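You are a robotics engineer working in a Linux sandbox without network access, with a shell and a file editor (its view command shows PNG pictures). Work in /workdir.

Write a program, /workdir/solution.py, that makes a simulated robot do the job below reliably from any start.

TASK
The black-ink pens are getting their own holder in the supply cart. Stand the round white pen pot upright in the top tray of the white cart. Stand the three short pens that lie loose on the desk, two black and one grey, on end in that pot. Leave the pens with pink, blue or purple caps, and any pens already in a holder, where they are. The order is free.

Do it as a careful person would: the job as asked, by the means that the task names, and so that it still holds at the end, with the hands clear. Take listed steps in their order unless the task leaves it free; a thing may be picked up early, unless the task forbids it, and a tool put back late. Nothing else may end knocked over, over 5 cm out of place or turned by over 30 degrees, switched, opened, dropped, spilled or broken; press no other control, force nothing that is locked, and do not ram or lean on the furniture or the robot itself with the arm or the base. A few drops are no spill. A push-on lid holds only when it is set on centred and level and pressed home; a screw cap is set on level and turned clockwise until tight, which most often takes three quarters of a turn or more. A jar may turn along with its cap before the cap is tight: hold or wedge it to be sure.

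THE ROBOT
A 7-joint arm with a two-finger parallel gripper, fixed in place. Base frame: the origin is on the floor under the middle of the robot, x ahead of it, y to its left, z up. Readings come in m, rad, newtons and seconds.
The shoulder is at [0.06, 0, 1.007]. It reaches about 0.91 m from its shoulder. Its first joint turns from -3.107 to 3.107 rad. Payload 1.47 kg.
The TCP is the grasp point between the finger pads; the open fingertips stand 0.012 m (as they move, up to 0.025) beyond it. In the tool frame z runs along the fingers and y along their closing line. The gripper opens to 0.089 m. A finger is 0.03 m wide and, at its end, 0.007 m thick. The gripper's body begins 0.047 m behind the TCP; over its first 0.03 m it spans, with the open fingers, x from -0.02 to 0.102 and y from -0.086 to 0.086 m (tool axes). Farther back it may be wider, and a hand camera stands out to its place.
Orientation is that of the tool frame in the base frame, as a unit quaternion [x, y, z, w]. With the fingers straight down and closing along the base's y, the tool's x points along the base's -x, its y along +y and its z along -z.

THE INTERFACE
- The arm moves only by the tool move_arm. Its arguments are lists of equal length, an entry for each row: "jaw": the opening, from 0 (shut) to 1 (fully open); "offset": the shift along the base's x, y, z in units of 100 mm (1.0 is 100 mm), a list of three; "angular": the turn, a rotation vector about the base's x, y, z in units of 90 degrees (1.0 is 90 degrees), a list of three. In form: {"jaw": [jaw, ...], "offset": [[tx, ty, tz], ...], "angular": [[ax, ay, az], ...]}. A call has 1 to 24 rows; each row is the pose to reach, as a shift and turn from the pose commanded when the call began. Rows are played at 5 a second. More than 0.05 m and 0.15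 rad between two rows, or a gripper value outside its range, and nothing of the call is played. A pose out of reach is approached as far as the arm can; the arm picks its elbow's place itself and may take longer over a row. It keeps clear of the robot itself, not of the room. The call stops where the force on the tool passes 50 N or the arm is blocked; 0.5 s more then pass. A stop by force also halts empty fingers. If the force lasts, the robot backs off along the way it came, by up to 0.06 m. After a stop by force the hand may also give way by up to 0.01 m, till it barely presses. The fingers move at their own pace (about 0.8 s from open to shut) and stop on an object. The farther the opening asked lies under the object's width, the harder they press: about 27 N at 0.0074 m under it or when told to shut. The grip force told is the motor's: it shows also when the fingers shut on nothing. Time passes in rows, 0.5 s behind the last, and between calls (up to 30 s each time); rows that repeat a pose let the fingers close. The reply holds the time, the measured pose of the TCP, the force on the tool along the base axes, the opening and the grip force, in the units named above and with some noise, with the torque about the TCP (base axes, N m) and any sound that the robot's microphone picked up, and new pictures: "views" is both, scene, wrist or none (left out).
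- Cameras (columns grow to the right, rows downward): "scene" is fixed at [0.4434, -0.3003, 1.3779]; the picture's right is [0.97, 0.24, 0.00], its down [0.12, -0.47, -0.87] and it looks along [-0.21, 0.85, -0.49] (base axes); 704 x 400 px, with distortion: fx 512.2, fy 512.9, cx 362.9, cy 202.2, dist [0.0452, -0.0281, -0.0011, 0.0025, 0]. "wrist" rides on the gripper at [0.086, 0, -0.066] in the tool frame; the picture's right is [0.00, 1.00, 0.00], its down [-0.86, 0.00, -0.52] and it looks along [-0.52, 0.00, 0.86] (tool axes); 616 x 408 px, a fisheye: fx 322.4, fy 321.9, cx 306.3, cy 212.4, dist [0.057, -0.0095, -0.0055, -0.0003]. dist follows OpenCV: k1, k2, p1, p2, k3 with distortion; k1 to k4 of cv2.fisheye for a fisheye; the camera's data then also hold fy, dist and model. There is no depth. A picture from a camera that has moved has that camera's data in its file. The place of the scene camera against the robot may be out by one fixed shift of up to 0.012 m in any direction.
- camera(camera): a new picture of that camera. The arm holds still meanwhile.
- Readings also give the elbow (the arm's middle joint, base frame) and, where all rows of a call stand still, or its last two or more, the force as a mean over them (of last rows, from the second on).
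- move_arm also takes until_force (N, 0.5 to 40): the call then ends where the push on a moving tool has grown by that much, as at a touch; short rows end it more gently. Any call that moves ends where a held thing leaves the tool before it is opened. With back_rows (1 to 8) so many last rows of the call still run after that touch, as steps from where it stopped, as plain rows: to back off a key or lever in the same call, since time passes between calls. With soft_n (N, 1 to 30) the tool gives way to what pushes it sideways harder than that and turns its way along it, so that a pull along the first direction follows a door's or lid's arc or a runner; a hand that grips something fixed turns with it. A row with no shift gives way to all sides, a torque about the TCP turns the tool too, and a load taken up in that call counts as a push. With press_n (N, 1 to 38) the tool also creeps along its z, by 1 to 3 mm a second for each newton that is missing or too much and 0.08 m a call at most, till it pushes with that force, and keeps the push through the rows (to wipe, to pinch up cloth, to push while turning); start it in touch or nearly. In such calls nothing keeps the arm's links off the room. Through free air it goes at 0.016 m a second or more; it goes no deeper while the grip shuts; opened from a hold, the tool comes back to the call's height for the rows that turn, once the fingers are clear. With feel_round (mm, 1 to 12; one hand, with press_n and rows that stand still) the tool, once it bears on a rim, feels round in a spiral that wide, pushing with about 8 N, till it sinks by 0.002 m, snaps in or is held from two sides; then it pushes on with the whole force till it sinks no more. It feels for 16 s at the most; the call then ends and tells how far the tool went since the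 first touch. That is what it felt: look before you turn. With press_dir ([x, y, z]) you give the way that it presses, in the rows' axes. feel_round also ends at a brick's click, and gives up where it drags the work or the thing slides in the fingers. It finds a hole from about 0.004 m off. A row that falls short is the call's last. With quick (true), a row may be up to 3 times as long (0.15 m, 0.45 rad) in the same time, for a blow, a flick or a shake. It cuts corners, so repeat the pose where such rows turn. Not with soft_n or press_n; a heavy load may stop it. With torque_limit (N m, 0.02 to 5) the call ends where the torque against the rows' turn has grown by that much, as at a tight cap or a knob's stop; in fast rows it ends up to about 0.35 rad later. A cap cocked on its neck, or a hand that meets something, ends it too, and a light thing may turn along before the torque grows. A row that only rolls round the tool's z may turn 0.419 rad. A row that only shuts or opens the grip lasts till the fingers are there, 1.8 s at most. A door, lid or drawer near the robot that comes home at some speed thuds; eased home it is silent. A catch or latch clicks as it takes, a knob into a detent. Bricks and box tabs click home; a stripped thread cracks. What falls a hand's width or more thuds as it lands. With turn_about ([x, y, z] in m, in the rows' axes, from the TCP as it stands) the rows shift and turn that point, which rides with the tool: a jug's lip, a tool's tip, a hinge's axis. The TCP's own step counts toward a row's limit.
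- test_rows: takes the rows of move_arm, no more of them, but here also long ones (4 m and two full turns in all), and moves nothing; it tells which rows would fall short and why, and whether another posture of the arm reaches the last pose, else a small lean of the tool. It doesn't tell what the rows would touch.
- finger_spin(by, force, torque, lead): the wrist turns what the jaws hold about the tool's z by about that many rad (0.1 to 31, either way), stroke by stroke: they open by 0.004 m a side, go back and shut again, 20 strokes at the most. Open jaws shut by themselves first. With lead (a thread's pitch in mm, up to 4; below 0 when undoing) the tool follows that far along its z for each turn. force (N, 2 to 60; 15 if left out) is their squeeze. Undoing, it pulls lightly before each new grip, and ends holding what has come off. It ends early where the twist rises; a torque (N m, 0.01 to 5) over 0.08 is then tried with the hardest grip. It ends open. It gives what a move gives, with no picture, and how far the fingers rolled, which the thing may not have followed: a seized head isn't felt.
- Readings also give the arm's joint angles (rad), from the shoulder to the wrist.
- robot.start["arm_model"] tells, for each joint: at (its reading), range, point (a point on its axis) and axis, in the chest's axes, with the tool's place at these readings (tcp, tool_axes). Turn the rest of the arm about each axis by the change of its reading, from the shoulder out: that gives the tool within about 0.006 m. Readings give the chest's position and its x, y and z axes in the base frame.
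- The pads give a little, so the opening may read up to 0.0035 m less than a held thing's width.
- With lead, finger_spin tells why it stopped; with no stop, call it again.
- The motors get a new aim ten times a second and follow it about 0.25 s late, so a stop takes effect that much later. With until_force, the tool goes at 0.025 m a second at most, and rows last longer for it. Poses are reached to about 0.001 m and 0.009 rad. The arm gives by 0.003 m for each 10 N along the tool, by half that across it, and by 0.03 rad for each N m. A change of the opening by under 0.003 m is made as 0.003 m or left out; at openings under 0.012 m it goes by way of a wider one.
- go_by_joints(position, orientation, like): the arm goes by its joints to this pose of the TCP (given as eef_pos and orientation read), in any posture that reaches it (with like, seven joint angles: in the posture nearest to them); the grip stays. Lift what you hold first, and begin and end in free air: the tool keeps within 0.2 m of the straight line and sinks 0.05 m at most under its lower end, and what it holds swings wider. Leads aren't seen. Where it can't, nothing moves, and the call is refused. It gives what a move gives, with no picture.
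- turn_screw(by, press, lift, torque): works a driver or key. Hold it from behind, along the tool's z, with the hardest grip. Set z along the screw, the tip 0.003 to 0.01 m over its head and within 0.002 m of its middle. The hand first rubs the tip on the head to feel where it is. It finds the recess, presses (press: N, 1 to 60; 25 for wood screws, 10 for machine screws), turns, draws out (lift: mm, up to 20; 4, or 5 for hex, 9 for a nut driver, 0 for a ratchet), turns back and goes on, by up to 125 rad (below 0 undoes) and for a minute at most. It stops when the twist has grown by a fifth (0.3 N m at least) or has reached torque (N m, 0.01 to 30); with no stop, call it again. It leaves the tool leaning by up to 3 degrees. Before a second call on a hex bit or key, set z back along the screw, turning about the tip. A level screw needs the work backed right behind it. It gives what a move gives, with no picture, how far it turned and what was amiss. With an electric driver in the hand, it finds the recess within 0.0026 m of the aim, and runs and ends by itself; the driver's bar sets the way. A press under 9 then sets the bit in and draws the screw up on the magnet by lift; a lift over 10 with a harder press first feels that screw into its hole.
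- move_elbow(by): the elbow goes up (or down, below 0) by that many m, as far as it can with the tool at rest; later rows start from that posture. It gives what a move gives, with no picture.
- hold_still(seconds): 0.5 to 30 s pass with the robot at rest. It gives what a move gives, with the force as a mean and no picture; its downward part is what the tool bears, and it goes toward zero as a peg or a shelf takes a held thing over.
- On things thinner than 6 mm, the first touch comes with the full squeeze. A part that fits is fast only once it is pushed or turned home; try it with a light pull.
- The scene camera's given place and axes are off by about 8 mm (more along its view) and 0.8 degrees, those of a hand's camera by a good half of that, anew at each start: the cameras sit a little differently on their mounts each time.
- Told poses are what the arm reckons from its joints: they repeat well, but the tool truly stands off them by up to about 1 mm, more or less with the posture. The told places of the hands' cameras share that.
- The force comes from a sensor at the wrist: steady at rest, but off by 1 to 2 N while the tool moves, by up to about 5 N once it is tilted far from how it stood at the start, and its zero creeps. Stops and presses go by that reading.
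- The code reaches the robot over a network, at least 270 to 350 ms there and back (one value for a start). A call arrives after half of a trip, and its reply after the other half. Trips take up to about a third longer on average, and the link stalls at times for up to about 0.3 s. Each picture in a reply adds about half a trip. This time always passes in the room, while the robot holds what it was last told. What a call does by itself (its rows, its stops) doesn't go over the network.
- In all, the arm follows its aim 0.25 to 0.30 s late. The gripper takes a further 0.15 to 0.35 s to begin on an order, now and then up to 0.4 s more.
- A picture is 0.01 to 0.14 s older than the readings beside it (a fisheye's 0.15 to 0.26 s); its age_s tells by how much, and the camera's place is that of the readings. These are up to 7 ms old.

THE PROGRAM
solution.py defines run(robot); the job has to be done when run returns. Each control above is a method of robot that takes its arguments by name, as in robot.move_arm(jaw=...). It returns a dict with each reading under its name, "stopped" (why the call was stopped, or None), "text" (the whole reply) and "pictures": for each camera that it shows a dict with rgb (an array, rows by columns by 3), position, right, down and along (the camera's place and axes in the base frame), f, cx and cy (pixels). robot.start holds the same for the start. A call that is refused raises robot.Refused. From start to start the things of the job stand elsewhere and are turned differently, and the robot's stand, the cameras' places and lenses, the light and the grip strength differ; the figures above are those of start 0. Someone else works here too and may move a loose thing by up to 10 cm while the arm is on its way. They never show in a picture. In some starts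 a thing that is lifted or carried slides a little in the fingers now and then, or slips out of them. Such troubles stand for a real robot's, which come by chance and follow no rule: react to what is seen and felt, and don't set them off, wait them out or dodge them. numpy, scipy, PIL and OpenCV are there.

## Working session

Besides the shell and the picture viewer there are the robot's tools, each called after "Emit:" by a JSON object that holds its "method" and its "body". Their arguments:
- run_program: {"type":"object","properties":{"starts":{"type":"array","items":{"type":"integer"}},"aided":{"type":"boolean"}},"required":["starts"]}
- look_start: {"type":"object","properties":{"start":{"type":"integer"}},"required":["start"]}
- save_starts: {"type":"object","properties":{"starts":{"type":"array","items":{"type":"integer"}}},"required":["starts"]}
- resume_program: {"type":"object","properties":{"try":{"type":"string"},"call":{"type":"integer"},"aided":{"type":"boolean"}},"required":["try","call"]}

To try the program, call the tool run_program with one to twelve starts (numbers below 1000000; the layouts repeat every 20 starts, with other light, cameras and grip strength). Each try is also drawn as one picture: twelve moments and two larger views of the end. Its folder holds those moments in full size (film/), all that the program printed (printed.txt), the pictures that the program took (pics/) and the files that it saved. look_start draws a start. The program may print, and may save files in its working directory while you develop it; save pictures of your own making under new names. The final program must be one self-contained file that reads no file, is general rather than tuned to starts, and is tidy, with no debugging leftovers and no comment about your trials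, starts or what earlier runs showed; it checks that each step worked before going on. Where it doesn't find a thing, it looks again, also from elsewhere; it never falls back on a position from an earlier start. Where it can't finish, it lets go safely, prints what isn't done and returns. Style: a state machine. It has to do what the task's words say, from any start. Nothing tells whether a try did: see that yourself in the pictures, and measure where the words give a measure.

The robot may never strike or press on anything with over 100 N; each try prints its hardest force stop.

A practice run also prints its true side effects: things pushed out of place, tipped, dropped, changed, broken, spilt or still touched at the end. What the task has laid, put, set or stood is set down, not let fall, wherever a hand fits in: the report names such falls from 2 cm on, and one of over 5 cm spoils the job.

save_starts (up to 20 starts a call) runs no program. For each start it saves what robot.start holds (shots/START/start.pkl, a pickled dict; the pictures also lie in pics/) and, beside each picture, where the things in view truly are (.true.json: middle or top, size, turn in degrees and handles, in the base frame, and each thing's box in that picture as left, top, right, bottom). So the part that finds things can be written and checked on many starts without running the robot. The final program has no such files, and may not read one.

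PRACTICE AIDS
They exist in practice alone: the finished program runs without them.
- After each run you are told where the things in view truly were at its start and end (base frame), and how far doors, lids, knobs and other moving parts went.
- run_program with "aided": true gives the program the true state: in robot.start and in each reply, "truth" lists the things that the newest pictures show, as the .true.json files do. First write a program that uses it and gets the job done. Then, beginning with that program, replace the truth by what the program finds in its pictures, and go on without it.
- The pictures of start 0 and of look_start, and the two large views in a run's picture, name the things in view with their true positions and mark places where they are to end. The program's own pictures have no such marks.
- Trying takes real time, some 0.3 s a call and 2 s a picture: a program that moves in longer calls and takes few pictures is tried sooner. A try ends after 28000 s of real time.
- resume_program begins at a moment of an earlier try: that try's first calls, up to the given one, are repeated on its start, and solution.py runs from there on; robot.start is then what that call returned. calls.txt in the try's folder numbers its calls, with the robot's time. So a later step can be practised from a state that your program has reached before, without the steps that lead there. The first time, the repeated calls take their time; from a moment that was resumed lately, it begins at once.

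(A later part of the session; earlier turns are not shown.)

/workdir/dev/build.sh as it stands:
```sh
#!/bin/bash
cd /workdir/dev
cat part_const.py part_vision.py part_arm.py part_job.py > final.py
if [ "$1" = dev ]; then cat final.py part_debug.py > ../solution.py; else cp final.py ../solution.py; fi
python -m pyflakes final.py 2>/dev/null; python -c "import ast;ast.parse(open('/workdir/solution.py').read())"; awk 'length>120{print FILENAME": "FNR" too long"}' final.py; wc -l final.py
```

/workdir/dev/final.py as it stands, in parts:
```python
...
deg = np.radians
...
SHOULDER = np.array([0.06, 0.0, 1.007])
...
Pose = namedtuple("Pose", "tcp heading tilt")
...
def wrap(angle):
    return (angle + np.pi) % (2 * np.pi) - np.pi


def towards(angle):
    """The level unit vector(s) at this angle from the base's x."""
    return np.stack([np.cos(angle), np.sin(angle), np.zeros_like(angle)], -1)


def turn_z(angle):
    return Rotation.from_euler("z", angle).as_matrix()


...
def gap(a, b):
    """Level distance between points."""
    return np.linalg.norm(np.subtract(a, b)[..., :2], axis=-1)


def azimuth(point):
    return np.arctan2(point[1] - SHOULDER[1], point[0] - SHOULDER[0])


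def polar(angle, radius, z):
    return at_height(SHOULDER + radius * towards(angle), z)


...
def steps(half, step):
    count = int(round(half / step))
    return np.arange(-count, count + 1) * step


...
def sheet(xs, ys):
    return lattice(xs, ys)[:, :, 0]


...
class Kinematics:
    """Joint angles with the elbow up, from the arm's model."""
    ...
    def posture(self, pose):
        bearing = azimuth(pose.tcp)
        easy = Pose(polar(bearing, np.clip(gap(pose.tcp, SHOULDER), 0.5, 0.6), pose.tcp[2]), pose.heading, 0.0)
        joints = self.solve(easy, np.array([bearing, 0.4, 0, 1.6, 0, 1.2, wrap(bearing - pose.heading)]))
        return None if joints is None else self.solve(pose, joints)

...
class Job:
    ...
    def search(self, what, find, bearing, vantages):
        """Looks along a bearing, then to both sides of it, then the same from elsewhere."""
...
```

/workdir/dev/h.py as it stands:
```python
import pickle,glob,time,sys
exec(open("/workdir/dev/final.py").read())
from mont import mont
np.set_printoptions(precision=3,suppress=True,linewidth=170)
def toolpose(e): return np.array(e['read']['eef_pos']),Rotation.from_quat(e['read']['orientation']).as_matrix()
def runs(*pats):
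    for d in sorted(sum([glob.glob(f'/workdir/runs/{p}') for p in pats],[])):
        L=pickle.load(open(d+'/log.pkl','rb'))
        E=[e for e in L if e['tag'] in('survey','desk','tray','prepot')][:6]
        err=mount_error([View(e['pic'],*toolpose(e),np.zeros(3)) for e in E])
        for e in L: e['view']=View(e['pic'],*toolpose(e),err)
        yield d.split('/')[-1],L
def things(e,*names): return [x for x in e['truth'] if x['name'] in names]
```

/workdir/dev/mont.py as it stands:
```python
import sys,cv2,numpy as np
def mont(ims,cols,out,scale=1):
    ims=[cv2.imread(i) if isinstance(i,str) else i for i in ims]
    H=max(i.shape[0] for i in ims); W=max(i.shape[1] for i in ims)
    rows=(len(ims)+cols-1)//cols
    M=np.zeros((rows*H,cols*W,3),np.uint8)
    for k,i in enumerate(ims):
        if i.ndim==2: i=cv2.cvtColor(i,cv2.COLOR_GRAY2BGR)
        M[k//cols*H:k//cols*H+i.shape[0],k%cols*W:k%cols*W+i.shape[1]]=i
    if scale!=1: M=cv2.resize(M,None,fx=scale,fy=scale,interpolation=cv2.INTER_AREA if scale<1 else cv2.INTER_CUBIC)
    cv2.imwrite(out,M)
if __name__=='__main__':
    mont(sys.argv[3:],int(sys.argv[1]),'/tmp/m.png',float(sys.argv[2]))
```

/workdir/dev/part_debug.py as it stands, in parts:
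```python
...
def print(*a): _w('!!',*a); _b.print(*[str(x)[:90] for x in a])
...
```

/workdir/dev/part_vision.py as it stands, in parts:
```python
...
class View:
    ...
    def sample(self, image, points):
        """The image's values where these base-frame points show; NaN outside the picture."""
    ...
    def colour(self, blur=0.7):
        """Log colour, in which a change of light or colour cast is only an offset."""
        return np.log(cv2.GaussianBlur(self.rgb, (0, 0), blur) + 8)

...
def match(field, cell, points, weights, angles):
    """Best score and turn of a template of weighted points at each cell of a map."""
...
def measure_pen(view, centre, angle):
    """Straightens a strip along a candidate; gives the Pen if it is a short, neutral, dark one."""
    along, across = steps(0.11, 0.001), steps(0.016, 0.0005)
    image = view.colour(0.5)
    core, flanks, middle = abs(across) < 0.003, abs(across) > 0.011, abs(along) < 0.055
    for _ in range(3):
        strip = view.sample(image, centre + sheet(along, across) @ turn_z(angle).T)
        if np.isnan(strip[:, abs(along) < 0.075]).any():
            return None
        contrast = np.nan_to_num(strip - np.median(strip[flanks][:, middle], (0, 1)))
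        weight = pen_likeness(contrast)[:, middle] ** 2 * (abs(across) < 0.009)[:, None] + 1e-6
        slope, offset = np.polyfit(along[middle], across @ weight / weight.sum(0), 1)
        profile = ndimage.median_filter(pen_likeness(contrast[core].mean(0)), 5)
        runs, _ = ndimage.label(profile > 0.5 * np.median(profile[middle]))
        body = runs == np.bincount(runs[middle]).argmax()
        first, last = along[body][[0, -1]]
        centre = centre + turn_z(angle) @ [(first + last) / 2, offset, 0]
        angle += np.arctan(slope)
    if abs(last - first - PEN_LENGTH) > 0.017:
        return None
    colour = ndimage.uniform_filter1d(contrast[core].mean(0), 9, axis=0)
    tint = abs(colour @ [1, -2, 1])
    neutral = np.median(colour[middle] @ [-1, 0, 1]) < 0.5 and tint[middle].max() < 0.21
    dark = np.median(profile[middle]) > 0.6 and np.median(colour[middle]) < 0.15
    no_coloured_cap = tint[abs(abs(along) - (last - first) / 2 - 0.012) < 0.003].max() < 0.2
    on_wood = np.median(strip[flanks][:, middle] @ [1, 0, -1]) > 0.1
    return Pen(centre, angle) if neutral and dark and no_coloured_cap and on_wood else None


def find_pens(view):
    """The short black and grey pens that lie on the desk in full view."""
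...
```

View /tmp/m.png

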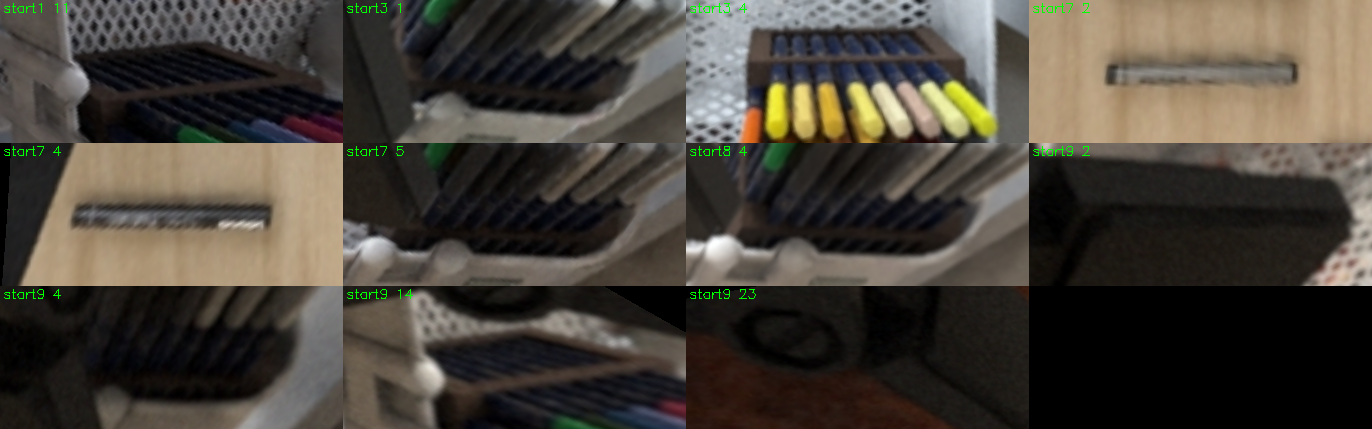

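```bash
cd /workdir/dev; cat > t2b.py <<'EOF'
from h import *
import collections
T=[];F=[];E=collections.defaultdict(list)
for n,L in runs('005_start[3-9]','004_start[12]'):
    for i,e in enumerate(L):
        v=e['view']; tag=e['tag']
        if tag in('survey','desk','tray','pens','prepen'):
            P=find_pens(v)
            tr=[(np.array(x['centre'])+towards(deg(x['yaw']+90))*0.008,deg(x['yaw']+90)) for x in things(e,'drawing pen','fineliner') if x['tilt']==90 and x['centre'][2]>0.75]
            for p in P:
                m=[t for t in tr if gap(t[0],p.centre)<0.02]
                s=v.sample(v.colour(0.5),p.centre+sheet(steps(0.055,0.001),[-0.016,-0.013,0.013,0.016])@turn_z(p.angle).T).reshape(-1,3)
                med=np.nanmedian(s,0); st=[med[0],med[0]-med[2],med[0]-med[1],np.nanmedian(abs(s-med).max(1)),med[0]-np.percentile(v.colour()[...,0],75)]
                (T if m else F).append(st)
                if m and tag in('pens','prepen'):
                    d=(p.centre-m[0][0])@turn_z(m[0][1])*1000; k=tag+(' own' if gap(p.centre,v.tcp)<0.07 else ''); E[k].append([*d[:2],np.degrees(wrap(2*(p.angle-m[0][1]))/2)])
                    if abs(d[0])>6: print(n,i,k,d)
T=np.array(T); print(np.sort(T,0)[[0,1,2,len(T)//2,-3,-2,-1]]); print(np.array(F))
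for k,v in E.items(): print(k,len(v),np.mean(v,0),np.min(v,0),np.max(v,0))
EOF
python t2b.py
```

```text
005_start5 15 prepen [-6.785 -1.132 -0.5  ]
005_start7 15 pens [ 6.456  1.845 -0.5  ]
005_start7 15 pens [7.028 2.311 0.5  ]
005_start7 16 prepen [ 6.183  3.036 -0.5  ]
005_start7 16 prepen [6.672 3.557 0.5  ]
005_start7 24 pens [ 6.465  1.541 -0.5  ]
005_start7 24 pens [6.614 1.948 0.5  ]
005_start7 33 pens [6.519 2.894 0.5  ]
[[ 4.777  0.094  0.015  0.031 -0.405]
 [ 4.823  0.111  0.021  0.035 -0.366]
 [ 4.851  0.117  0.024  0.035 -0.355]
 [ 5.058  0.343  0.13   0.064 -0.177]
 [ 5.298  0.474  0.195  0.177  0.005]
 [ 5.307  0.485  0.196  0.181  0.012]
 [ 5.368  0.493  0.205  0.203  0.037]]
[[ 3.818  0.146  0.127  0.219 -1.241]
 [ 3.634  0.082  0.076  0.26  -1.751]
 [ 4.454  0.02   0.052  0.537 -0.691]
 [ 3.479  0.215  0.157  0.23  -1.76 ]
 [ 3.721  0.212  0.141  0.207 -1.672]
 [ 3.723  0.159  0.07   0.115 -1.622]
 [ 3.133  0.233  0.185  0.275 -2.142]
 [ 4.294  0.287  0.173  0.337 -1.023]
 [ 4.192  0.291  0.171  0.366 -1.037]
 [ 3.503  0.385  0.184  0.28  -1.727]
 [ 3.611  0.371  0.198  0.284 -1.714]]
pens own 14 [ 1.125 -0.586 -0.071] [-0.532 -3.228 -0.767] [5.564 1.895 0.36 ]
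pens 40 [ 1.884 -0.572 -0.131] [-0.726 -4.755 -0.883] [7.028 2.894 0.68 ]
prepen 55 [ 2.768  0.543 -0.258] [-6.785 -4.531 -2.536] [6.672 3.557 0.665]
prepen own 1 [-2.143  3.359  0.158] [-2.143  3.359  0.158] [-2.143  3.359  0.158]
```

```bash
cd /workdir/dev; python - <<'EOF'
v=open('part_vision.py').read()
v=v.replace("""    on_wood = np.median(strip[flanks][:, middle] @ [1, 0, -1]) > 0.1
""","""    on_wood = ground[0] > max(ground[2] - 0.05, np.percentile(image[..., 0], 75) - 0.6)
""")
v=v.replace("""        contrast = np.nan_to_num(strip - np.median(strip[flanks][:, middle], (0, 1)))
""","""        ground = np.median(strip[flanks][:, middle], (0, 1))
        contrast = np.nan_to_num(strip - ground)
""")
open('part_vision.py','w').write(v)
EOF
./build.sh dev
cat > summ.py <<'EOF'
import sys,re,glob,numpy as np
AB=dict(survey='S',find_tray='Ft',find_pot='Fp',grasp_pot='Gp',lift_pot='Lp',carry_pot='Cp',check_pot='Kp',find_pen='f',grasp_pen='g',carry_pen='c',aim_pen='a',insert_pen='i',check_pens='k',put_back='PUTBACK',recover='RECOVER')
for d in sorted(sum([glob.glob(f'/workdir/runs/{a}*') for a in sys.argv[1:]],[])):
    out=[]; t=''
    for l in open(d+'/out.txt'):
        if l.startswith('STATE'): out.append(AB.get(l.split()[1],l.split()[1]))
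        elif l.startswith('!!'): out.append('<'+l[3:70].strip()+'>')
        elif '> count_pens' in l: out[-1]+=l.split()[-1]
        elif '> sag' in l:
            if abs(float(l.split()[-1]))>0.007: out.append(f'sag{float(l.split()[-1])*1000:.0f}')
        elif '> track_pen' in l:
            m=re.search(r'slant=\((.*?)\), tip=\(\[(.*?)\]',l)
            if not m: out.append('?')
            elif abs(np.degrees(float(m[1]))-45)>6: out.append(f'slant{np.degrees(float(m[1])):.0f}')
        elif l.startswith('Traceback'): out.append('CRASH')
        elif re.match(r'   \d',l):
            t=l.split()[0]
            if 'thud' in l: out.append('THUD')
    print(d.split('/')[-1],t,' '.join(out))
EOF
```

```text
940 final.py
```

Emit:
{"method": "run_program", "body": {"starts": [0,10,11,12], "aided": true}}

```text
start 0: the program ran to its end; ended at 358 s after 125 calls; force stops 0; side effects: none; picture: runs/006_start0/film.png
truly, at the start (base frame, m): pen pot middle [0.491, 0.637, 0.809], turned -87.0 degrees; cart top tray top [0.0, 0.6, 0.692], turned 0.0 degrees; drawing pen middle [0.45, 0.362, 0.766], turned 0.0 degrees; drawing pen middle [0.53, 0.392, 0.766], turned 0.0 degrees; fineliner middle [0.6, 0.389, 0.765], turned 0.0 degrees; brush pen cap middle [0.178, 0.593, 0.855], turned 15.0 degrees; brush pen cap middle [0.164, 0.593, 0.855], turned -50.0 degrees; brush pen cap middle [0.149, 0.593, 0.855], turned 5.0 degrees; brush pen cap middle [0.135, 0.593, 0.855], turned -50.0 degrees; brush pen cap middle [0.115, 0.593, 0.855], turned 5.0 degrees; brush pen cap middle [0.1, 0.593, 0.855], turned -35.0 degrees; brush pen cap middle [0.178, 0.607, 0.855], turned -23.0 degrees; brush pen cap middle [0.164, 0.607, 0.855], turned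 85.0 degrees; brush pen cap middle [0.193, 0.607, 0.855], turned 80.0 degrees; brush pen cap middle [0.086, 0.593, 0.855], turned -105.0 degrees; brush pen cap middle [0.135, 0.607, 0.855], turned -70.0 degrees
truly, at the end (base frame, m): pen pot middle [-0.094, 0.615, 0.741], turned -57.0 degrees; cart top tray top [0.0, 0.6, 0.692], turned 0.0 degrees; drawing pen middle [-0.082, 0.624, 0.764], turned 138.0 degrees; drawing pen middle [-0.082, 0.612, 0.763], turned 103.0 degrees; fineliner middle [-0.076, 0.6, 0.766], turned 80.0 degrees; brush pen cap middle [0.056, 0.622, 0.855], turned -57.0 degrees; brush pen cap middle [0.056, 0.607, 0.855], turned -58.0 degrees; brush pen cap middle [0.056, 0.636, 0.855], turned -84.0 degrees; brush pen cap middle [0.056, 0.655, 0.855], turned -104.0 degrees; brush pen cap middle [0.056, 0.67, 0.855], turned -125.0 degrees; brush pen cap middle [0.056, 0.684, 0.855], turned -96.0 degrees; brush pen cap middle [0.071, 0.612, 0.855], turned 18.0 degrees; brush pen cap middle [0.071, 0.626, 0.855], turned 0.0 degrees; brush pen cap middle [0.071, 0.593, 0.855], turned -75.0 degrees; brush pen cap middle [0.071, 0.641, 0.855], turned -125.0 degrees; brush pen cap middle [0.056, 0.698, 0.855], turned -93.0 degrees
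The pot slid in the fingers; taking it anew.
CARRY_POT: stopped in row 7: the held thing left the tool; the commanded pose is now the m
The pot stands in the top tray with the three pens in it.

start 10: the program ran to its end; ended at 596 s after 232 calls; force stops 0; side effects: none; picture: runs/006_start10/film.png
truly, at the start (base frame, m): pen pot middle [0.399, 0.628, 0.809], turned 166.0 degrees; cart top tray top [0.0, 0.65, 0.692], turned 0.0 degrees; drawing pen middle [0.45, 0.412, 0.766], turned 0.0 degrees; drawing pen middle [0.53, 0.442, 0.766], turned 0.0 degrees; fineliner middle [0.6, 0.439, 0.765], turned 0.0 degrees; drawing pen cap middle [0.45, 0.468, 0.766], turned 0.0 degrees
truly, at the end (base frame, m): pen pot middle [-0.065, 0.648, 0.741], turned -155.0 degrees; cart top tray top [0.0, 0.65, 0.692], turned 0.0 degrees; drawing pen middle [0.45, 0.411, 0.766], turned 0.0 degrees; drawing pen middle [0.531, 0.443, 0.766], turned 1.0 degrees; fineliner middle [0.601, 0.439, 0.765], turned 0.0 degrees; fineliner cap middle [0.601, 0.493, 0.766], turned 0.0 degrees; drawing pen cap middle [0.529, 0.499, 0.766], turned 1.0 degrees; drawing pen cap middle [0.45, 0.468, 0.766], turned 0.0 degrees; brush pen cap middle [0.667, 0.559, 0.766], turned 177.0 degrees; brush pen cap middle [0.723, 0.554, 0.766], turned -177.0 degrees; brush pen middle [0.671, 0.635, 0.766], turned 177.0 degrees; brush pen middle [0.719, 0.63, 0.766], turned -177.0 degrees
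CARRY_PEN: the arm fell short of its aim
CARRY_PEN: the arm fell short of its aim
CARRY_PEN: the arm fell short of its aim
CARRY_PEN: the arm fell short of its aim
CARRY_PEN: the arm fell short of its aim
CARRY_PEN: the arm fell short of its aim
CARRY_PEN: the arm fell short of its aim
CARRY_PEN: the arm fell short of its aim
Not finished: the step RECOVER keeps failing.
3 of the 3 pens do not stand in the pot.

start 11: the program ran to its end; ended at 105 s after 42 calls; force stops 0; side effects: pen pot tipped; picture: runs/006_start11/film.png
truly, at the start (base frame, m): pen pot middle [0.572, 0.635, 0.809], turned -142.0 degrees; cart top tray top [0.05, 0.65, 0.692], turned 0.0 degrees; drawing pen middle [0.5, 0.412, 0.766], turned 0.0 degrees; drawing pen middle [0.58, 0.442, 0.766], turned 0.0 degrees; fineliner middle [0.65, 0.439, 0.765], turned 0.0 degrees; brush pen cap middle [0.121, 0.643, 0.855], turned -75.0 degrees; brush pen cap middle [0.136, 0.643, 0.855], turned -105.0 degrees; brush pen cap middle [0.15, 0.643, 0.855], turned -35.0 degrees; brush pen cap middle [0.165, 0.643, 0.855], turned 5.0 degrees; brush pen cap middle [0.185, 0.643, 0.855], turned -50.0 degrees; brush pen cap middle [0.199, 0.643, 0.855], turned 5.0 degrees; brush pen cap middle [0.106, 0.657, 0.855], turned -58.0 degrees; brush pen cap middle [0.141, 0.657, 0.855], turned -9.0 degrees; brush pen cap middle [0.155, 0.657, 0.855], turned -160.0 degrees; brush pen cap middle [0.214, 0.643, 0.855], turned -50.0 degrees; brush pen cap middle [0.121, 0.662, 0.855], turned 18.0 degrees
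truly, at the end (base frame, m): pen pot middle [0.64, 0.692, 0.801], turned 131.0 degrees; cart top tray top [0.05, 0.65, 0.692], turned 0.0 degrees; drawing pen middle [0.5, 0.412, 0.766], turned 0.0 degrees; drawing pen middle [0.58, 0.442, 0.766], turned 0.0 degrees; fineliner middle [0.65, 0.439, 0.765], turned 0.0 degrees
LIFT_POT: stopped in row 5: the held thing left the tool; the commanded pose is now the me
Not finished: the pot, standing upright, was not found.
The pot does not stand in the tray.
3 of the 3 pens do not stand in the pot.

start 12: the program ran to its end; ended at 655 s after 267 calls; force stops 0; side effects: none; picture: runs/006_start12/film.png
truly, at the start (base frame, m): pen pot middle [0.481, 0.608, 0.809], turned -34.0 degrees; cart top tray top [0.05, 0.65, 0.692], turned 0.0 degrees; drawing pen middle [0.5, 0.412, 0.766], turned 0.0 degrees; drawing pen middle [0.58, 0.442, 0.766], turned 0.0 degrees; fineliner middle [0.65, 0.439, 0.765], turned 0.0 degrees
truly, at the end (base frame, m): pen pot middle [-0.029, 0.649, 0.741], turned 20.0 degrees; cart top tray top [0.05, 0.65, 0.692], turned 0.0 degrees; drawing pen middle [0.494, 0.412, 0.766], turned 2.0 degrees; drawing pen middle [0.572, 0.442, 0.766], turned 2.0 degrees; fineliner middle [0.644, 0.439, 0.765], turned 1.0 degrees; fineliner cap middle [0.643, 0.493, 0.766], turned 1.0 degrees; drawing pen cap middle [0.569, 0.498, 0.766], turned 2.0 degrees; drawing pen cap middle [0.492, 0.468, 0.766], turned 2.0 degrees; brush pen cap middle [0.717, 0.559, 0.766], turned 177.0 degrees; brush pen cap middle [0.773, 0.554, 0.766], turned -177.0 degrees; brush pen middle [0.721, 0.635, 0.766], turned 177.0 degrees; brush pen middle [0.769, 0.63, 0.766], turned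 -177.0 degrees
The pot slid in the fingers; taking it anew.
CARRY_PEN: the arm fell short of its aim
CARRY_PEN: the arm fell short of its aim
CARRY_PEN: the arm fell short of its aim
CARRY_PEN: the arm fell short of its aim
CARRY_PEN: the arm fell short of its aim
CARRY_PEN: the arm fell short of its aim
CARRY_PEN: the arm fell short of its aim
CARRY_PEN: the arm fell short of its aim
Not finished: the step RECOVER keeps failing.
3 of the 3 pens do not stand in the pot.
```

```bash
cd /workdir/dev; python summ.py 006; grep -n -A14 -m1 "STATE carry_pen" ../runs/006_start10/out.txt | cut -c1-170; echo; grep -A40 -m1 "STATE grasp_pot" ../runs/006_start11/out.txt | cut -c1-190 | head -32
```

```text
006_start0 357.6 S Ft Fp Gp Lp sag20 <The pot slid in the fingers; taking it anew.> PUTBACK sag20 Gp Lp Cp THUD <CARRY_POT: stopped in row 7: the held thing left the tool; the comm> RECOVER Fp Kp f g c a i k1 f g c a slant39 i k3 f g c a i k3 <The pot stands in the top tray with the three pens in it.>
006_start10 595.9 S Ft Fp Gp Lp Cp Kp f g c <CARRY_PEN: the arm fell short of its aim> RECOVER PUTBACK RECOVER f g c <CARRY_PEN: the arm fell short of its aim> RECOVER PUTBACK RECOVER f g c <CARRY_PEN: the arm fell short of its aim> RECOVER PUTBACK RECOVER f g c <CARRY_PEN: the arm fell short of its aim> RECOVER PUTBACK RECOVER f g c <CARRY_PEN: the arm fell short of its aim> RECOVER PUTBACK RECOVER f g c <CARRY_PEN: the arm fell short of its aim> RECOVER PUTBACK RECOVER f g c <CARRY_PEN: the arm fell short of its aim> RECOVER PUTBACK RECOVER f g c <CARRY_PEN: the arm fell short of its aim> PUTBACK <Not finished: the step RECOVER keeps failing.> <3 of the 3 pens do not stand in the pot.>
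006_start11 105.0 S Ft Fp Gp Lp <LIFT_POT: stopped in row 5: the held thing left the tool; the comma> RECOVER Fp <Not finished: the pot, standing upright, was not found.> <The pot does not stand in the tray.> <3 of the 3 pens do not stand in the pot.>
006_start12 655.4 S Ft Ft Fp Gp Gp Lp sag28 <The pot slid in the fingers; taking it anew.> PUTBACK sag28 Gp Lp Cp sag16 sag10 Kp f g c <CARRY_PEN: the arm fell short of its aim> RECOVER PUTBACK RECOVER f g c <CARRY_PEN: the arm fell short of its aim> RECOVER PUTBACK RECOVER f g c <CARRY_PEN: the arm fell short of its aim> RECOVER PUTBACK RECOVER f g c <CARRY_PEN: the arm fell short of its aim> RECOVER PUTBACK RECOVER f g g c <CARRY_PEN: the arm fell short of its aim> RECOVER PUTBACK RECOVER f g c <CARRY_PEN: the arm fell short of its aim> RECOVER PUTBACK RECOVER f g c <CARRY_PEN: the arm fell short of its aim> RECOVER PUTBACK RECOVER f g c <CARRY_PEN: the arm fell short of its aim> PUTBACK <Not finished: the step RECOVER keeps failing.> <3 of the 3 pens do not stand in the pot.>
80:STATE carry_pen
81-   101.0 [0.5295 0.3958 0.9089] [90. 45.] F [-0.6, 0.6, 0.3] op 0.0112 [ 0.51  0.35  0.03  1.93  1.1   0.73 -1.85]  
82-   103.5 [0.5298 0.3956 1.0498] [90.  5.] F [-0.2, 0.3, -0.2] op 0.0112 [ 0.77  0.46 -0.14  1.22  0.14  1.42 -0.94]  
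83-   107.6 [0.1099 0.6454 1.0491] [157.  -6.] F [-0.2, 0.2, 0.0] op 0.0112 [ 1.52  0.96  0.08  0.35 -0.17  1.87 -1.22]  
84-!! CARRY_PEN: the arm fell short of its aim
85-STATE recover
86-   108.7 [0.1101 0.6455 1.0494] [157.  -6.] F [-0.1, 0.2, -0.2] op 0.0112 [ 1.52  0.96  0.08  0.35 -0.17  1.87 -1.22]  
87-      see 14 drawing pen [0.1, 0.65, 0.999] 77.0 141 tool [16.2  0.1 49. ]
88-STATE put_back
89-   113.0 [0.5308 0.3954 1.0496] [90.  5.] F [-0.3, 0.5, -0.1] op 0.0112 [ 0.75  0.46 -0.11  1.21  0.12  1.42 -0.94]  
90-   115.6 [0.53   0.3961 0.9298] [90. 45.] F [-0.5, 0.7, 0.1] op 0.0112 [ 0.51  0.32  0.03  1.92  1.05  0.76 -1.79]  
91-   121.4 [0.5303 0.3957 0.8121] [90. 45.] F [-0.6, 0.4, 0.1] op 0.0112 [ 0.46  0.55  0.1   1.91  1.26  0.62 -2.07]  
92-   123.1 [0.5302 0.3955 0.7965] [90. 45.] F [-0.3, 0.5, 0.1] op 0.0112 [ 0.45  0.58  0.12  1.9   1.29  0.62 -2.12]  
93-   125.5 [0.5305 0.3958 0.789 ] [90. 45.] F [-0.4, 0.4, 0.4] op 0.0112 [ 0.45  0.6   0.12  1.9   1.31  0.61 -2.14] stopped in row 8: the force on the tool changed by a
94-   127.6 [0.5304 0.3959 0.789 ] [90. 45.] F [-0.6, 0.4, 0.1] op 0.0248 [ 0.45  0.6   0.12  1.9   1.31  0.61 -2.14]  

STATE grasp_pot
   36.1 [0.5546 0.6082 0.9035] [51. 36.] F [-0.5, -0.5, 0.2] op 0.0889 [ 0.87  0.79  0.02  1.34 -0.03  0.37  0.02]  
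   37.2 [0.5546 0.6081 0.9037] [51. 36.] F [-0.5, -0.4, 0.1] op 0.0889 [ 0.87  0.79  0.02  1.34 -0.03  0.37  0.02]  
      see 6 pen pot [0.572, 0.635, 0.809] -142.0 0 tool [-30.3  -3.4  95.2]
    > find_pot_on_desk 6 Pot(rim=([0.5719, 0.6361, 0.858 ]), score=(0.84039307))
   38.9 [0.5491 0.6089 0.905 ] [51. 36.] F [-0.3, -0.5, 0.1] op 0.0889 [ 0.88  0.78  0.02  1.35 -0.04  0.38  0.03]  
   43.1 [0.5719 0.6362 0.8356] [51. 36.] F [-0.5, -0.2, 0.0] op 0.0889 [ 0.88  1.04  0.02  1.09 -0.04  0.38  0.03]  
   45.0 [0.572  0.6362 0.8354] [51. 36.] F [-0.5, -0.5, 0.0] op 0.0819 [ 0.88  1.04  0.02  1.09 -0.04  0.38  0.03]  
STATE lift_pot
   47.0 [0.5724 0.6362 0.8758] [51. 36.] F [-0.3, -0.6, -0.8] op 0.0819 [ 0.88  0.98  0.02  1.08 -0.04  0.45  0.02]  
   48.0 [0.5724 0.6361 0.8755] [51. 36.] F [-0.3, -0.5, -0.9] op 0.0819 [ 0.88  0.98  0.02  1.09 -0.04  0.45  0.02]  
      see 7 pen pot [0.572, 0.635, 0.849] -142.0 0 tool [-16.4   0.4  20.9]
    > sag 0.002
   50.3 [0.5724 0.6361 0.9597] [51. 36.] F [-0.4, -0.5, 0.2] op 0.058 [ 0.87  0.89  0.03  1.   -0.04  0.61  0.02] stopped in row 5: the held thing left the tool; the commanded pose is  
!! LIFT_POT: stopped in row 5: the held thing left the tool; the commanded pose is now the measured one
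STATE recover
   51.4 [0.5724 0.636  0.9601] [51. 36.] F [-0.4, -0.7, 0.2] op 0.0 [ 0.87  0.89  0.03  1.   -0.04  0.62  0.02]  
      see 8 pen pot [0.64, 0.692, 0.801] 131.0 90 tool [-24.3  17.2 179.3]
   53.6 [0.5719 0.6358 1.0497] [51. 36.] F [-0.5, -0.6, 0.3] op 0.0 [ 0.88  0.91  0.04  0.72 -0.04  0.88  0.02]  
   56.5 [0.5721 0.6356 1.0492] [51. 36.] F [-0.5, -0.5, 0.2] op 0.0889 [ 0.88  0.91  0.04  0.72 -0.04  0.88  0.02]  
STATE find_pot
   59.1 [0.4361 0.4668 1.0995] [51. 42.] F [-0.6, -0.7, -0.1] op 0.0889 [ 0.82 -0.06  0.07  2.06  0.01  0.42 -0.01]  
   60.1 [0.4367 0.4668 1.1003] [51. 42.] F [-0.4, -0.5, 0.1] op 0.0889 [ 0.82 -0.06  0.07  2.05  0.01  0.42 -0.01]  
    > find_pot_on_desk 9 None
    > find_pot_in_tray 9 None
   63.0 [0.5976 0.2659 1.1   ] [26. 42.] F [-0.3, -0.8, 0.6] op 0.0889 [ 0.58 -0.06 -0.12  2.06 -0.02  0.42  0.01]  
   64.8 [0.5991 0.2644 1.1003] [26. 42.] F [-0.4, -0.3, 0.1] op 0.0889 [ 0.58 -0.06 -0.12  2.05 -0.02  0.42  0.02]  
    > find_pot_on_desk 10 None
    > find_pot_in_tray 10 None
   68.0 [0.2053 0.5819 1.1002] [76. 42.] F [-0.5, -0.7, -0.2] op 0.0889 [ 1.22 -0.06  0.1   2.06  0.02  0.41 -0.02]  
   69.8 [0.204  0.5827 1.1005] [76. 42.] F [-0.8, -0.6, -0.3] op 0.0889 [ 1.22 -0.06  0.1   2.06  0.02  0.41 -0.01]  
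    > find_pot_on_desk 11 None
```

```bash
cd /workdir/dev; awk '/STATE lift_pot/{f=1} /STATE find_pen/{f=0} f' ../runs/006_start0/out.txt | grep -v "find_pot\|STATE" | sed 's/\[[ 0-9.-]*\] *\(stopped\|$\)/\1/' | cut -c1-150; echo;  awk '/STATE lift_pot/{f=1} /STATE find_pen/{f=0} f' ../runs/006_start12/out.txt | grep "see\|STATE" | cut -c1-120
```

```text
   43.0 [0.4904 0.6364 0.8678] [56. 20.] F [0.1, 0.0, -1.0] op 0.082 
   44.0 [0.4903 0.6364 0.8677] [56. 20.] F [0.1, -0.1, -1.0] op 0.082 
      see 7 pen pot [0.491, 0.638, 0.828] -88.0 0 tool 
    > sag 0.0195
!! The pot slid in the fingers; taking it anew.
   45.8 [0.4903 0.6364 0.8677] [56. 20.] F [0.1, 0.0, -0.9] op 0.082 
      see 8 pen pot [0.491, 0.638, 0.828] -88.0 0 tool 
    > sag 0.0195
   49.4 [0.4897 0.6362 0.8558] [56. 20.] F [0.0, 0.0, -0.8] op 0.082 
   51.6 [0.4899 0.6368 0.8495] [56. 20.] F [-0.1, 0.2, 0.2] op 0.082 stopped in row 7: the force on the tool changed by as much as was aske 
   53.4 [0.4898 0.6361 0.8496] [56. 20.] F [-0.3, 0.0, 0.0] op 0.0888 
   55.7 [0.4784 0.6192 0.9256] [56. 20.] F [-0.1, 0.0, -0.2] op 0.0888 
   57.0 [0.4782 0.6196 0.9035] [56. 20.] F [0.2, -0.1, -0.1] op 0.0888 
   58.0 [0.4782 0.6198 0.9049] [56. 20.] F [0.1, -0.2, -0.1] op 0.0888 
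      see 9 pen pot [0.491, 0.637, 0.809] -88.0 0 tool 
   59.5 [0.4781 0.6198 0.9049] [56. 20.] F [-0.1, 0.1, 0.1] op 0.0888 
   63.8 [0.4892 0.6375 0.8277] [56. 20.] F [0.3, -0.1, 0.0] op 0.0888 
   65.8 [0.4894 0.6374 0.8281] [56. 20.] F [0.0, -0.2, 0.1] op 0.082 
   67.8 [0.4893 0.6376 0.8679] [56. 20.] F [-0.1, -0.1, -1.1] op 0.082 
   68.9 [0.4893 0.6375 0.8678] [56. 20.] F [-0.2, -0.2, -1.0] op 0.082 
      see 10 pen pot [0.49, 0.638, 0.849] -88.0 0 tool 
    > sag 0.0
   72.3 [0.4894 0.6377 1.0105] [56. 20.] F [-0.1, -0.4, -1.0] op 0.082 
   73.4 [0.489  0.6377 1.0099] [56. 20.] F [-0.2, -0.2, -1.0] op 0.082 
      see 11 pen pot [0.49, 0.639, 0.991] -88.0 0 tool 
    > sag 0.0035
   78.8 [-0.0696  0.6019  1.0104] [102.  20.] F [-0.1, -0.2, -1.0] op 0.082 
   79.9 [-0.0693  0.6021  1.0103] [102.  20.] F [-0.1, -0.3, -1.0] op 0.082 
      see 12 pen pot [-0.07, 0.603, 0.991] -41.0 0 tool 
    > sag 0.0
   82.3 [-0.0693  0.6028  0.8879] [102.  20.] F [-0.3, -0.3, -0.3] op 0.0656 stopped in row 7: the held thing left the tool; the commanded pose is  th
!! CARRY_POT: stopped in row 7: the held thing left the tool; the commanded pose is now the measured one
   83.3 [-0.0693  0.603   0.8881] [102.  20.] F [-0.4, -0.2, -0.2] op 0.0 
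      see 13 pen pot [-0.094, 0.615, 0.741] -57.0 0 tool 
   86.0 [-0.0694  0.6027  1.0079] [102.  20.] F [-0.2, -0.1, -0.3] op 0.0 
   88.4 [-0.0695  0.6028  1.008 ] [102.  20.] F [-0.2, -0.1, -0.3] op 0.0888 
   89.8 [-0.0698  0.6026  1.0503] [102.  20.] F [0.0, -0.1, -0.1] op 0.0888 
   91.5 [-0.0656  0.5869  1.0997] [102.  42.] F [-0.2, -0.3, -0.2] op 0.0888 
   92.5 [-0.0658  0.5865  1.0997] [102.  42.] F [-0.3, -0.4, -0.7] op 0.0888 
   94.2 [-0.0658  0.5865  1.0997] [102.  42.] F [-0.3, -0.3, -0.5] op 0.0888 

STATE lift_pot
      see 15 pen pot [0.526, 0.637, 0.826] -30.0 0 tool [-23.5   0.3  40.4]
STATE put_back
      see 16 pen pot [0.526, 0.637, 0.826] -30.0 0 tool [-23.5   0.3  40.3]
STATE grasp_pot
      see 17 pen pot [0.526, 0.638, 0.809] -30.0 0 tool [-20.7  -0.3  98.3]
STATE lift_pot
      see 18 pen pot [0.524, 0.64, 0.849] -29.0 0 tool [-11.5  -0.5  20.7]
      see 19 pen pot [0.524, 0.64, 0.986] -29.0 0 tool [-10.9  -0.2  21.3]
STATE carry_pot
      see 20 pen pot [-0.029, 0.649, 0.979] 20.0 2 tool [-14.8   0.2  26.8]
      see 21 pen pot [-0.029, 0.648, 0.742] 20.0 2 tool [-15.4  -0.1  26.8]
STATE check_pot
      see 22 pen pot [-0.029, 0.649, 0.741] 20.0 0 tool [-24.3   0.3 105.8]
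```

```bash
cd /workdir/dev; cat > showlog.py <<'EOF'
import sys,pickle,cv2
sys.path.insert(0,'/workdir/dev')
from mont import mont
d,cols,sc=sys.argv[1],int(sys.argv[2]),float(sys.argv[3])
ims=[]
L=pickle.load(open(f'/workdir/runs/{d}/log.pkl','rb'))
for a in sys.argv[4:]:
    if '/' in a:
        d,a=a.split('/'); L=pickle.load(open(f'/workdir/runs/{d}/log.pkl','rb'))
    t,_,k=a.partition(':')
    c=[L[int(t)]] if t.lstrip('-').isdigit() else [e for e in L if e['tag']==t]
    for e in (c if k=='' else [c[int(k)]]):
        im=e['pic']['rgb'][...,::-1].copy(); cv2.putText(im,a+' '+e['tag'],(5,15),0,0.5,(0,255,0),1); ims.append(im)
mont(ims,cols,'/tmp/m.png',sc)
EOF
python showlog.py 006_start11 3 0.8 6 7 8 9 10 006_start0/13; cat ../runs/006_start11/calls.txt | sed -n 18,24p | cut -c1-200; ls ../runs/006_start11 ../runs/006_start11/film
```

```text
18 50.3 s move_arm
19 51.4 s move_arm
20 53.6 s move_arm
21 56.5 s move_arm
22 59.1 s go_by_joints
23 60.1 s move_arm
24 63.0 s go_by_joints
../runs/006_start11:
calls.txt
film
film.png
log.pkl
out.txt
pics
printed.txt
solution.py

../runs/006_start11/film:
00_0s.png
01_9s.png
02_22s.png
03_28s.png
04_43s.png
05_50s.png
06_63s.png
07_70s.png
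08_81s.png
09_91s.png
10_103s.png
11_105s.png
```

View /tmp/m.png

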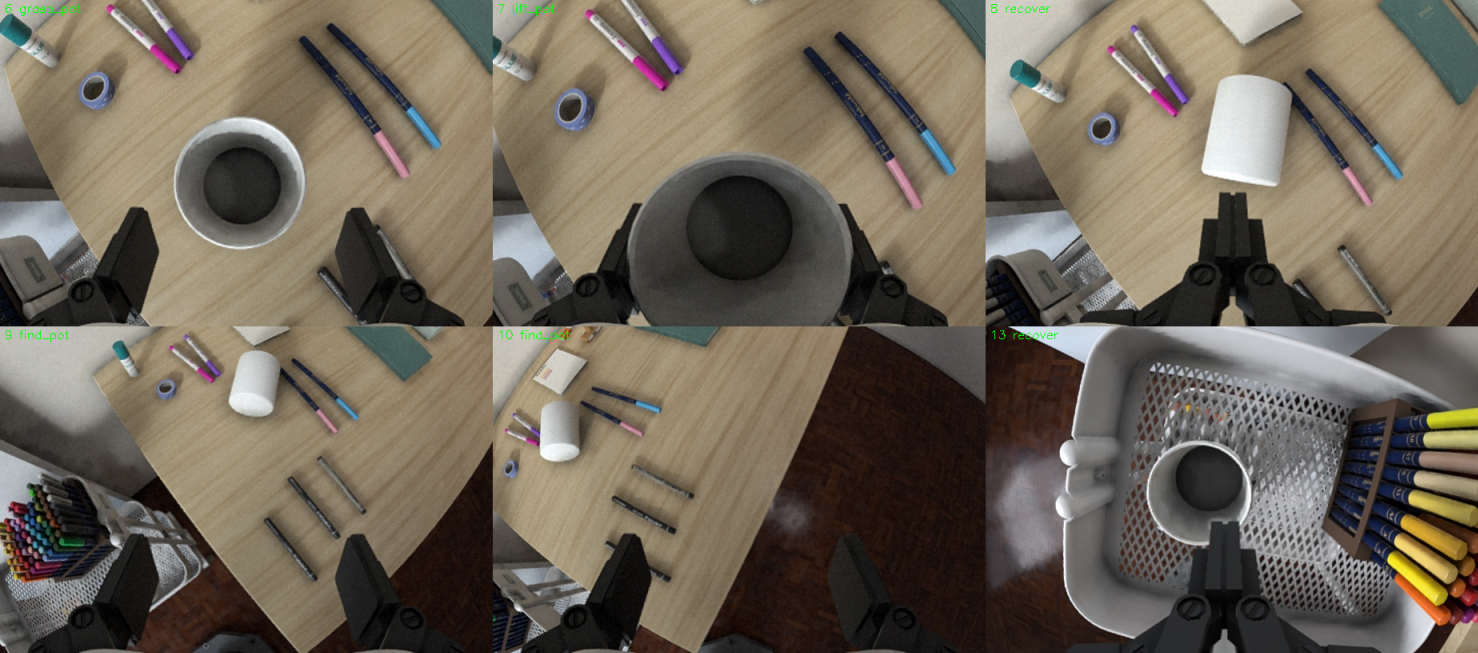

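```bash
cd /workdir/dev; cat > t7.py <<'EOF'
from h import *
import json
K=Kinematics(pickle.load(open('/workdir/shots/0/start.pkl','rb')))
def rmax(z,rel,t,bend=0.45):
    lo,hi=0.45,1.1
    for _ in range(8):
        m=(lo+hi)/2; q=K.posture(Pose(polar(0.5,m,z),0.5+deg(rel),deg(t)))
        ok=q is not None and q[3]>bend and (q>K.limits[0]+0.08).all() and (q<K.limits[1]-0.08).all()
        lo,hi=(m,hi) if ok else (lo,m)
    return round(lo,2)
for z in (0.8,0.92,0.98,1.05):
    print('z',z,'rel0 tilts -30..70',[rmax(z,0,t) for t in(-30,-20,0,10,20,30,45,60,70)],'| t45 rel 30,60,90,120',[rmax(z,r,45) for r in(30,60,90,120)],'| t-28 rel 80,100,120,160',[rmax(z,r,-28) for r in(80,100,120,160)])
for s in range(20):
    T=json.load(open(glob.glob(f'/workdir/shots/{s}/pics/*scene.true.json')[0])); T=T if isinstance(T,list) else T['things']
    p=[x for x in T if x['name']=='pen pot']; t=[x for x in T if x['name']=='cart top tray'][0]
    c=np.array(t['top']); sp=c-0.067*towards(deg(t['yaw']))
    print(s,'yaw',t['yaw'],'spot r %.2f'%gap(sp,SHOULDER),'rel %.0f'%np.degrees(wrap(deg(t['yaw'])+np.pi-azimuth(sp))),'pot',('r %.2f'%gap(p[0]['centre'],SHOULDER),((np.array(p[0]['centre'])-c)@turn_z(deg(t['yaw'])))[:2]) if p else None)
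EOF
python t7.py
```

```text
z 0.8 rel0 tilts -30..70 [0.59, 0.63, 0.72, 0.76, 0.8, 0.84, 0.87, 0.88, 0.88] | t45 rel 30,60,90,120 [0.85, 0.79, 0.7, 0.61] | t-28 rel 80,100,120,160 [0.69, 0.73, 0.77, 0.82]
z 0.92 rel0 tilts -30..70 [0.57, 0.61, 0.7, 0.75, 0.79, 0.83, 0.87, 0.9, 0.9] | t45 rel 30,60,90,120 [0.85, 0.79, 0.69, 0.6] | t-28 rel 80,100,120,160 [0.68, 0.72, 0.76, 0.82]
z 0.98 rel0 tilts -30..70 [0.55, 0.59, 0.69, 0.73, 0.78, 0.82, 0.87, 0.9, 0.9] | t45 rel 30,60,90,120 [0.85, 0.78, 0.68, 0.58] | t-28 rel 80,100,120,160 [0.66, 0.71, 0.75, 0.81]
z 1.05 rel0 tilts -30..70 [0.52, 0.56, 0.66, 0.71, 0.75, 0.8, 0.86, 0.89, 0.9] | t45 rel 30,60,90,120 [0.83, 0.76, 0.66, 0.56] | t-28 rel 80,100,120,160 [0.63, 0.68, 0.72, 0.78]
0 yaw 0.0 spot r 0.61 rel 78 pot ('r 0.77', array([0.491, 0.037]))
1 yaw 0.0 spot r 0.56 rel 77 pot ('r 0.75', array([0.471, 0.073]))
2 yaw -45.0 spot r 0.63 rel 75 pot ('r 0.66', array([ 0.414, -0.036]))
3 yaw -45.0 spot r 0.58 rel 74 pot ('r 0.73', array([0.547, 0.014]))
4 yaw 0.0 spot r 0.56 rel 82 pot ('r 0.78', array([0.532, 0.026]))
5 yaw 0.0 spot r 0.65 rel 83 pot ('r 0.83', array([ 0.538, -0.015]))
6 yaw 0.0 spot r 0.61 rel 78 pot ('r 0.82', array([0.558, 0.046]))
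7 yaw 0.0 spot r 0.66 rel 79 pot ('r 0.77', array([0.448, 0.01 ]))
8 yaw 0.0 spot r 0.66 rel 79 pot ('r 0.71', array([ 0.427, -0.039]))
9 yaw 0.0 spot r 0.56 rel 77 pot ('r 0.73', array([ 0.57 , -0.024]))
10 yaw 0.0 spot r 0.66 rel 79 pot ('r 0.71', array([ 0.399, -0.022]))
11 yaw 0.0 spot r 0.65 rel 83 pot ('r 0.82', array([ 0.522, -0.015]))
12 yaw 0.0 spot r 0.65 rel 83 pot ('r 0.74', array([ 0.431, -0.042]))
13 yaw -45.0 spot r 0.53 rel 73 pot ('r 0.67', array([0.436, 0.065]))
14 yaw -45.0 spot r 0.53 rel 73 pot ('r 0.73', array([0.553, 0.058]))
15 yaw 0.0 spot r 0.66 rel 79 pot ('r 0.78', array([ 0.561, -0.055]))
16 yaw 0.0 spot r 0.66 rel 79 pot ('r 0.69', array([ 0.4 , -0.05]))
17 yaw 0.0 spot r 0.60 rel 83 pot ('r 0.57', array([ 0.525, -0.346]))
18 yaw -45.0 spot r 0.58 rel 74 pot ('r 0.64', array([0.397, 0.   ]))
19 yaw 0.0 spot r 0.60 rel 83 pot ('r 0.51', array([ 0.458, -0.363]))
```

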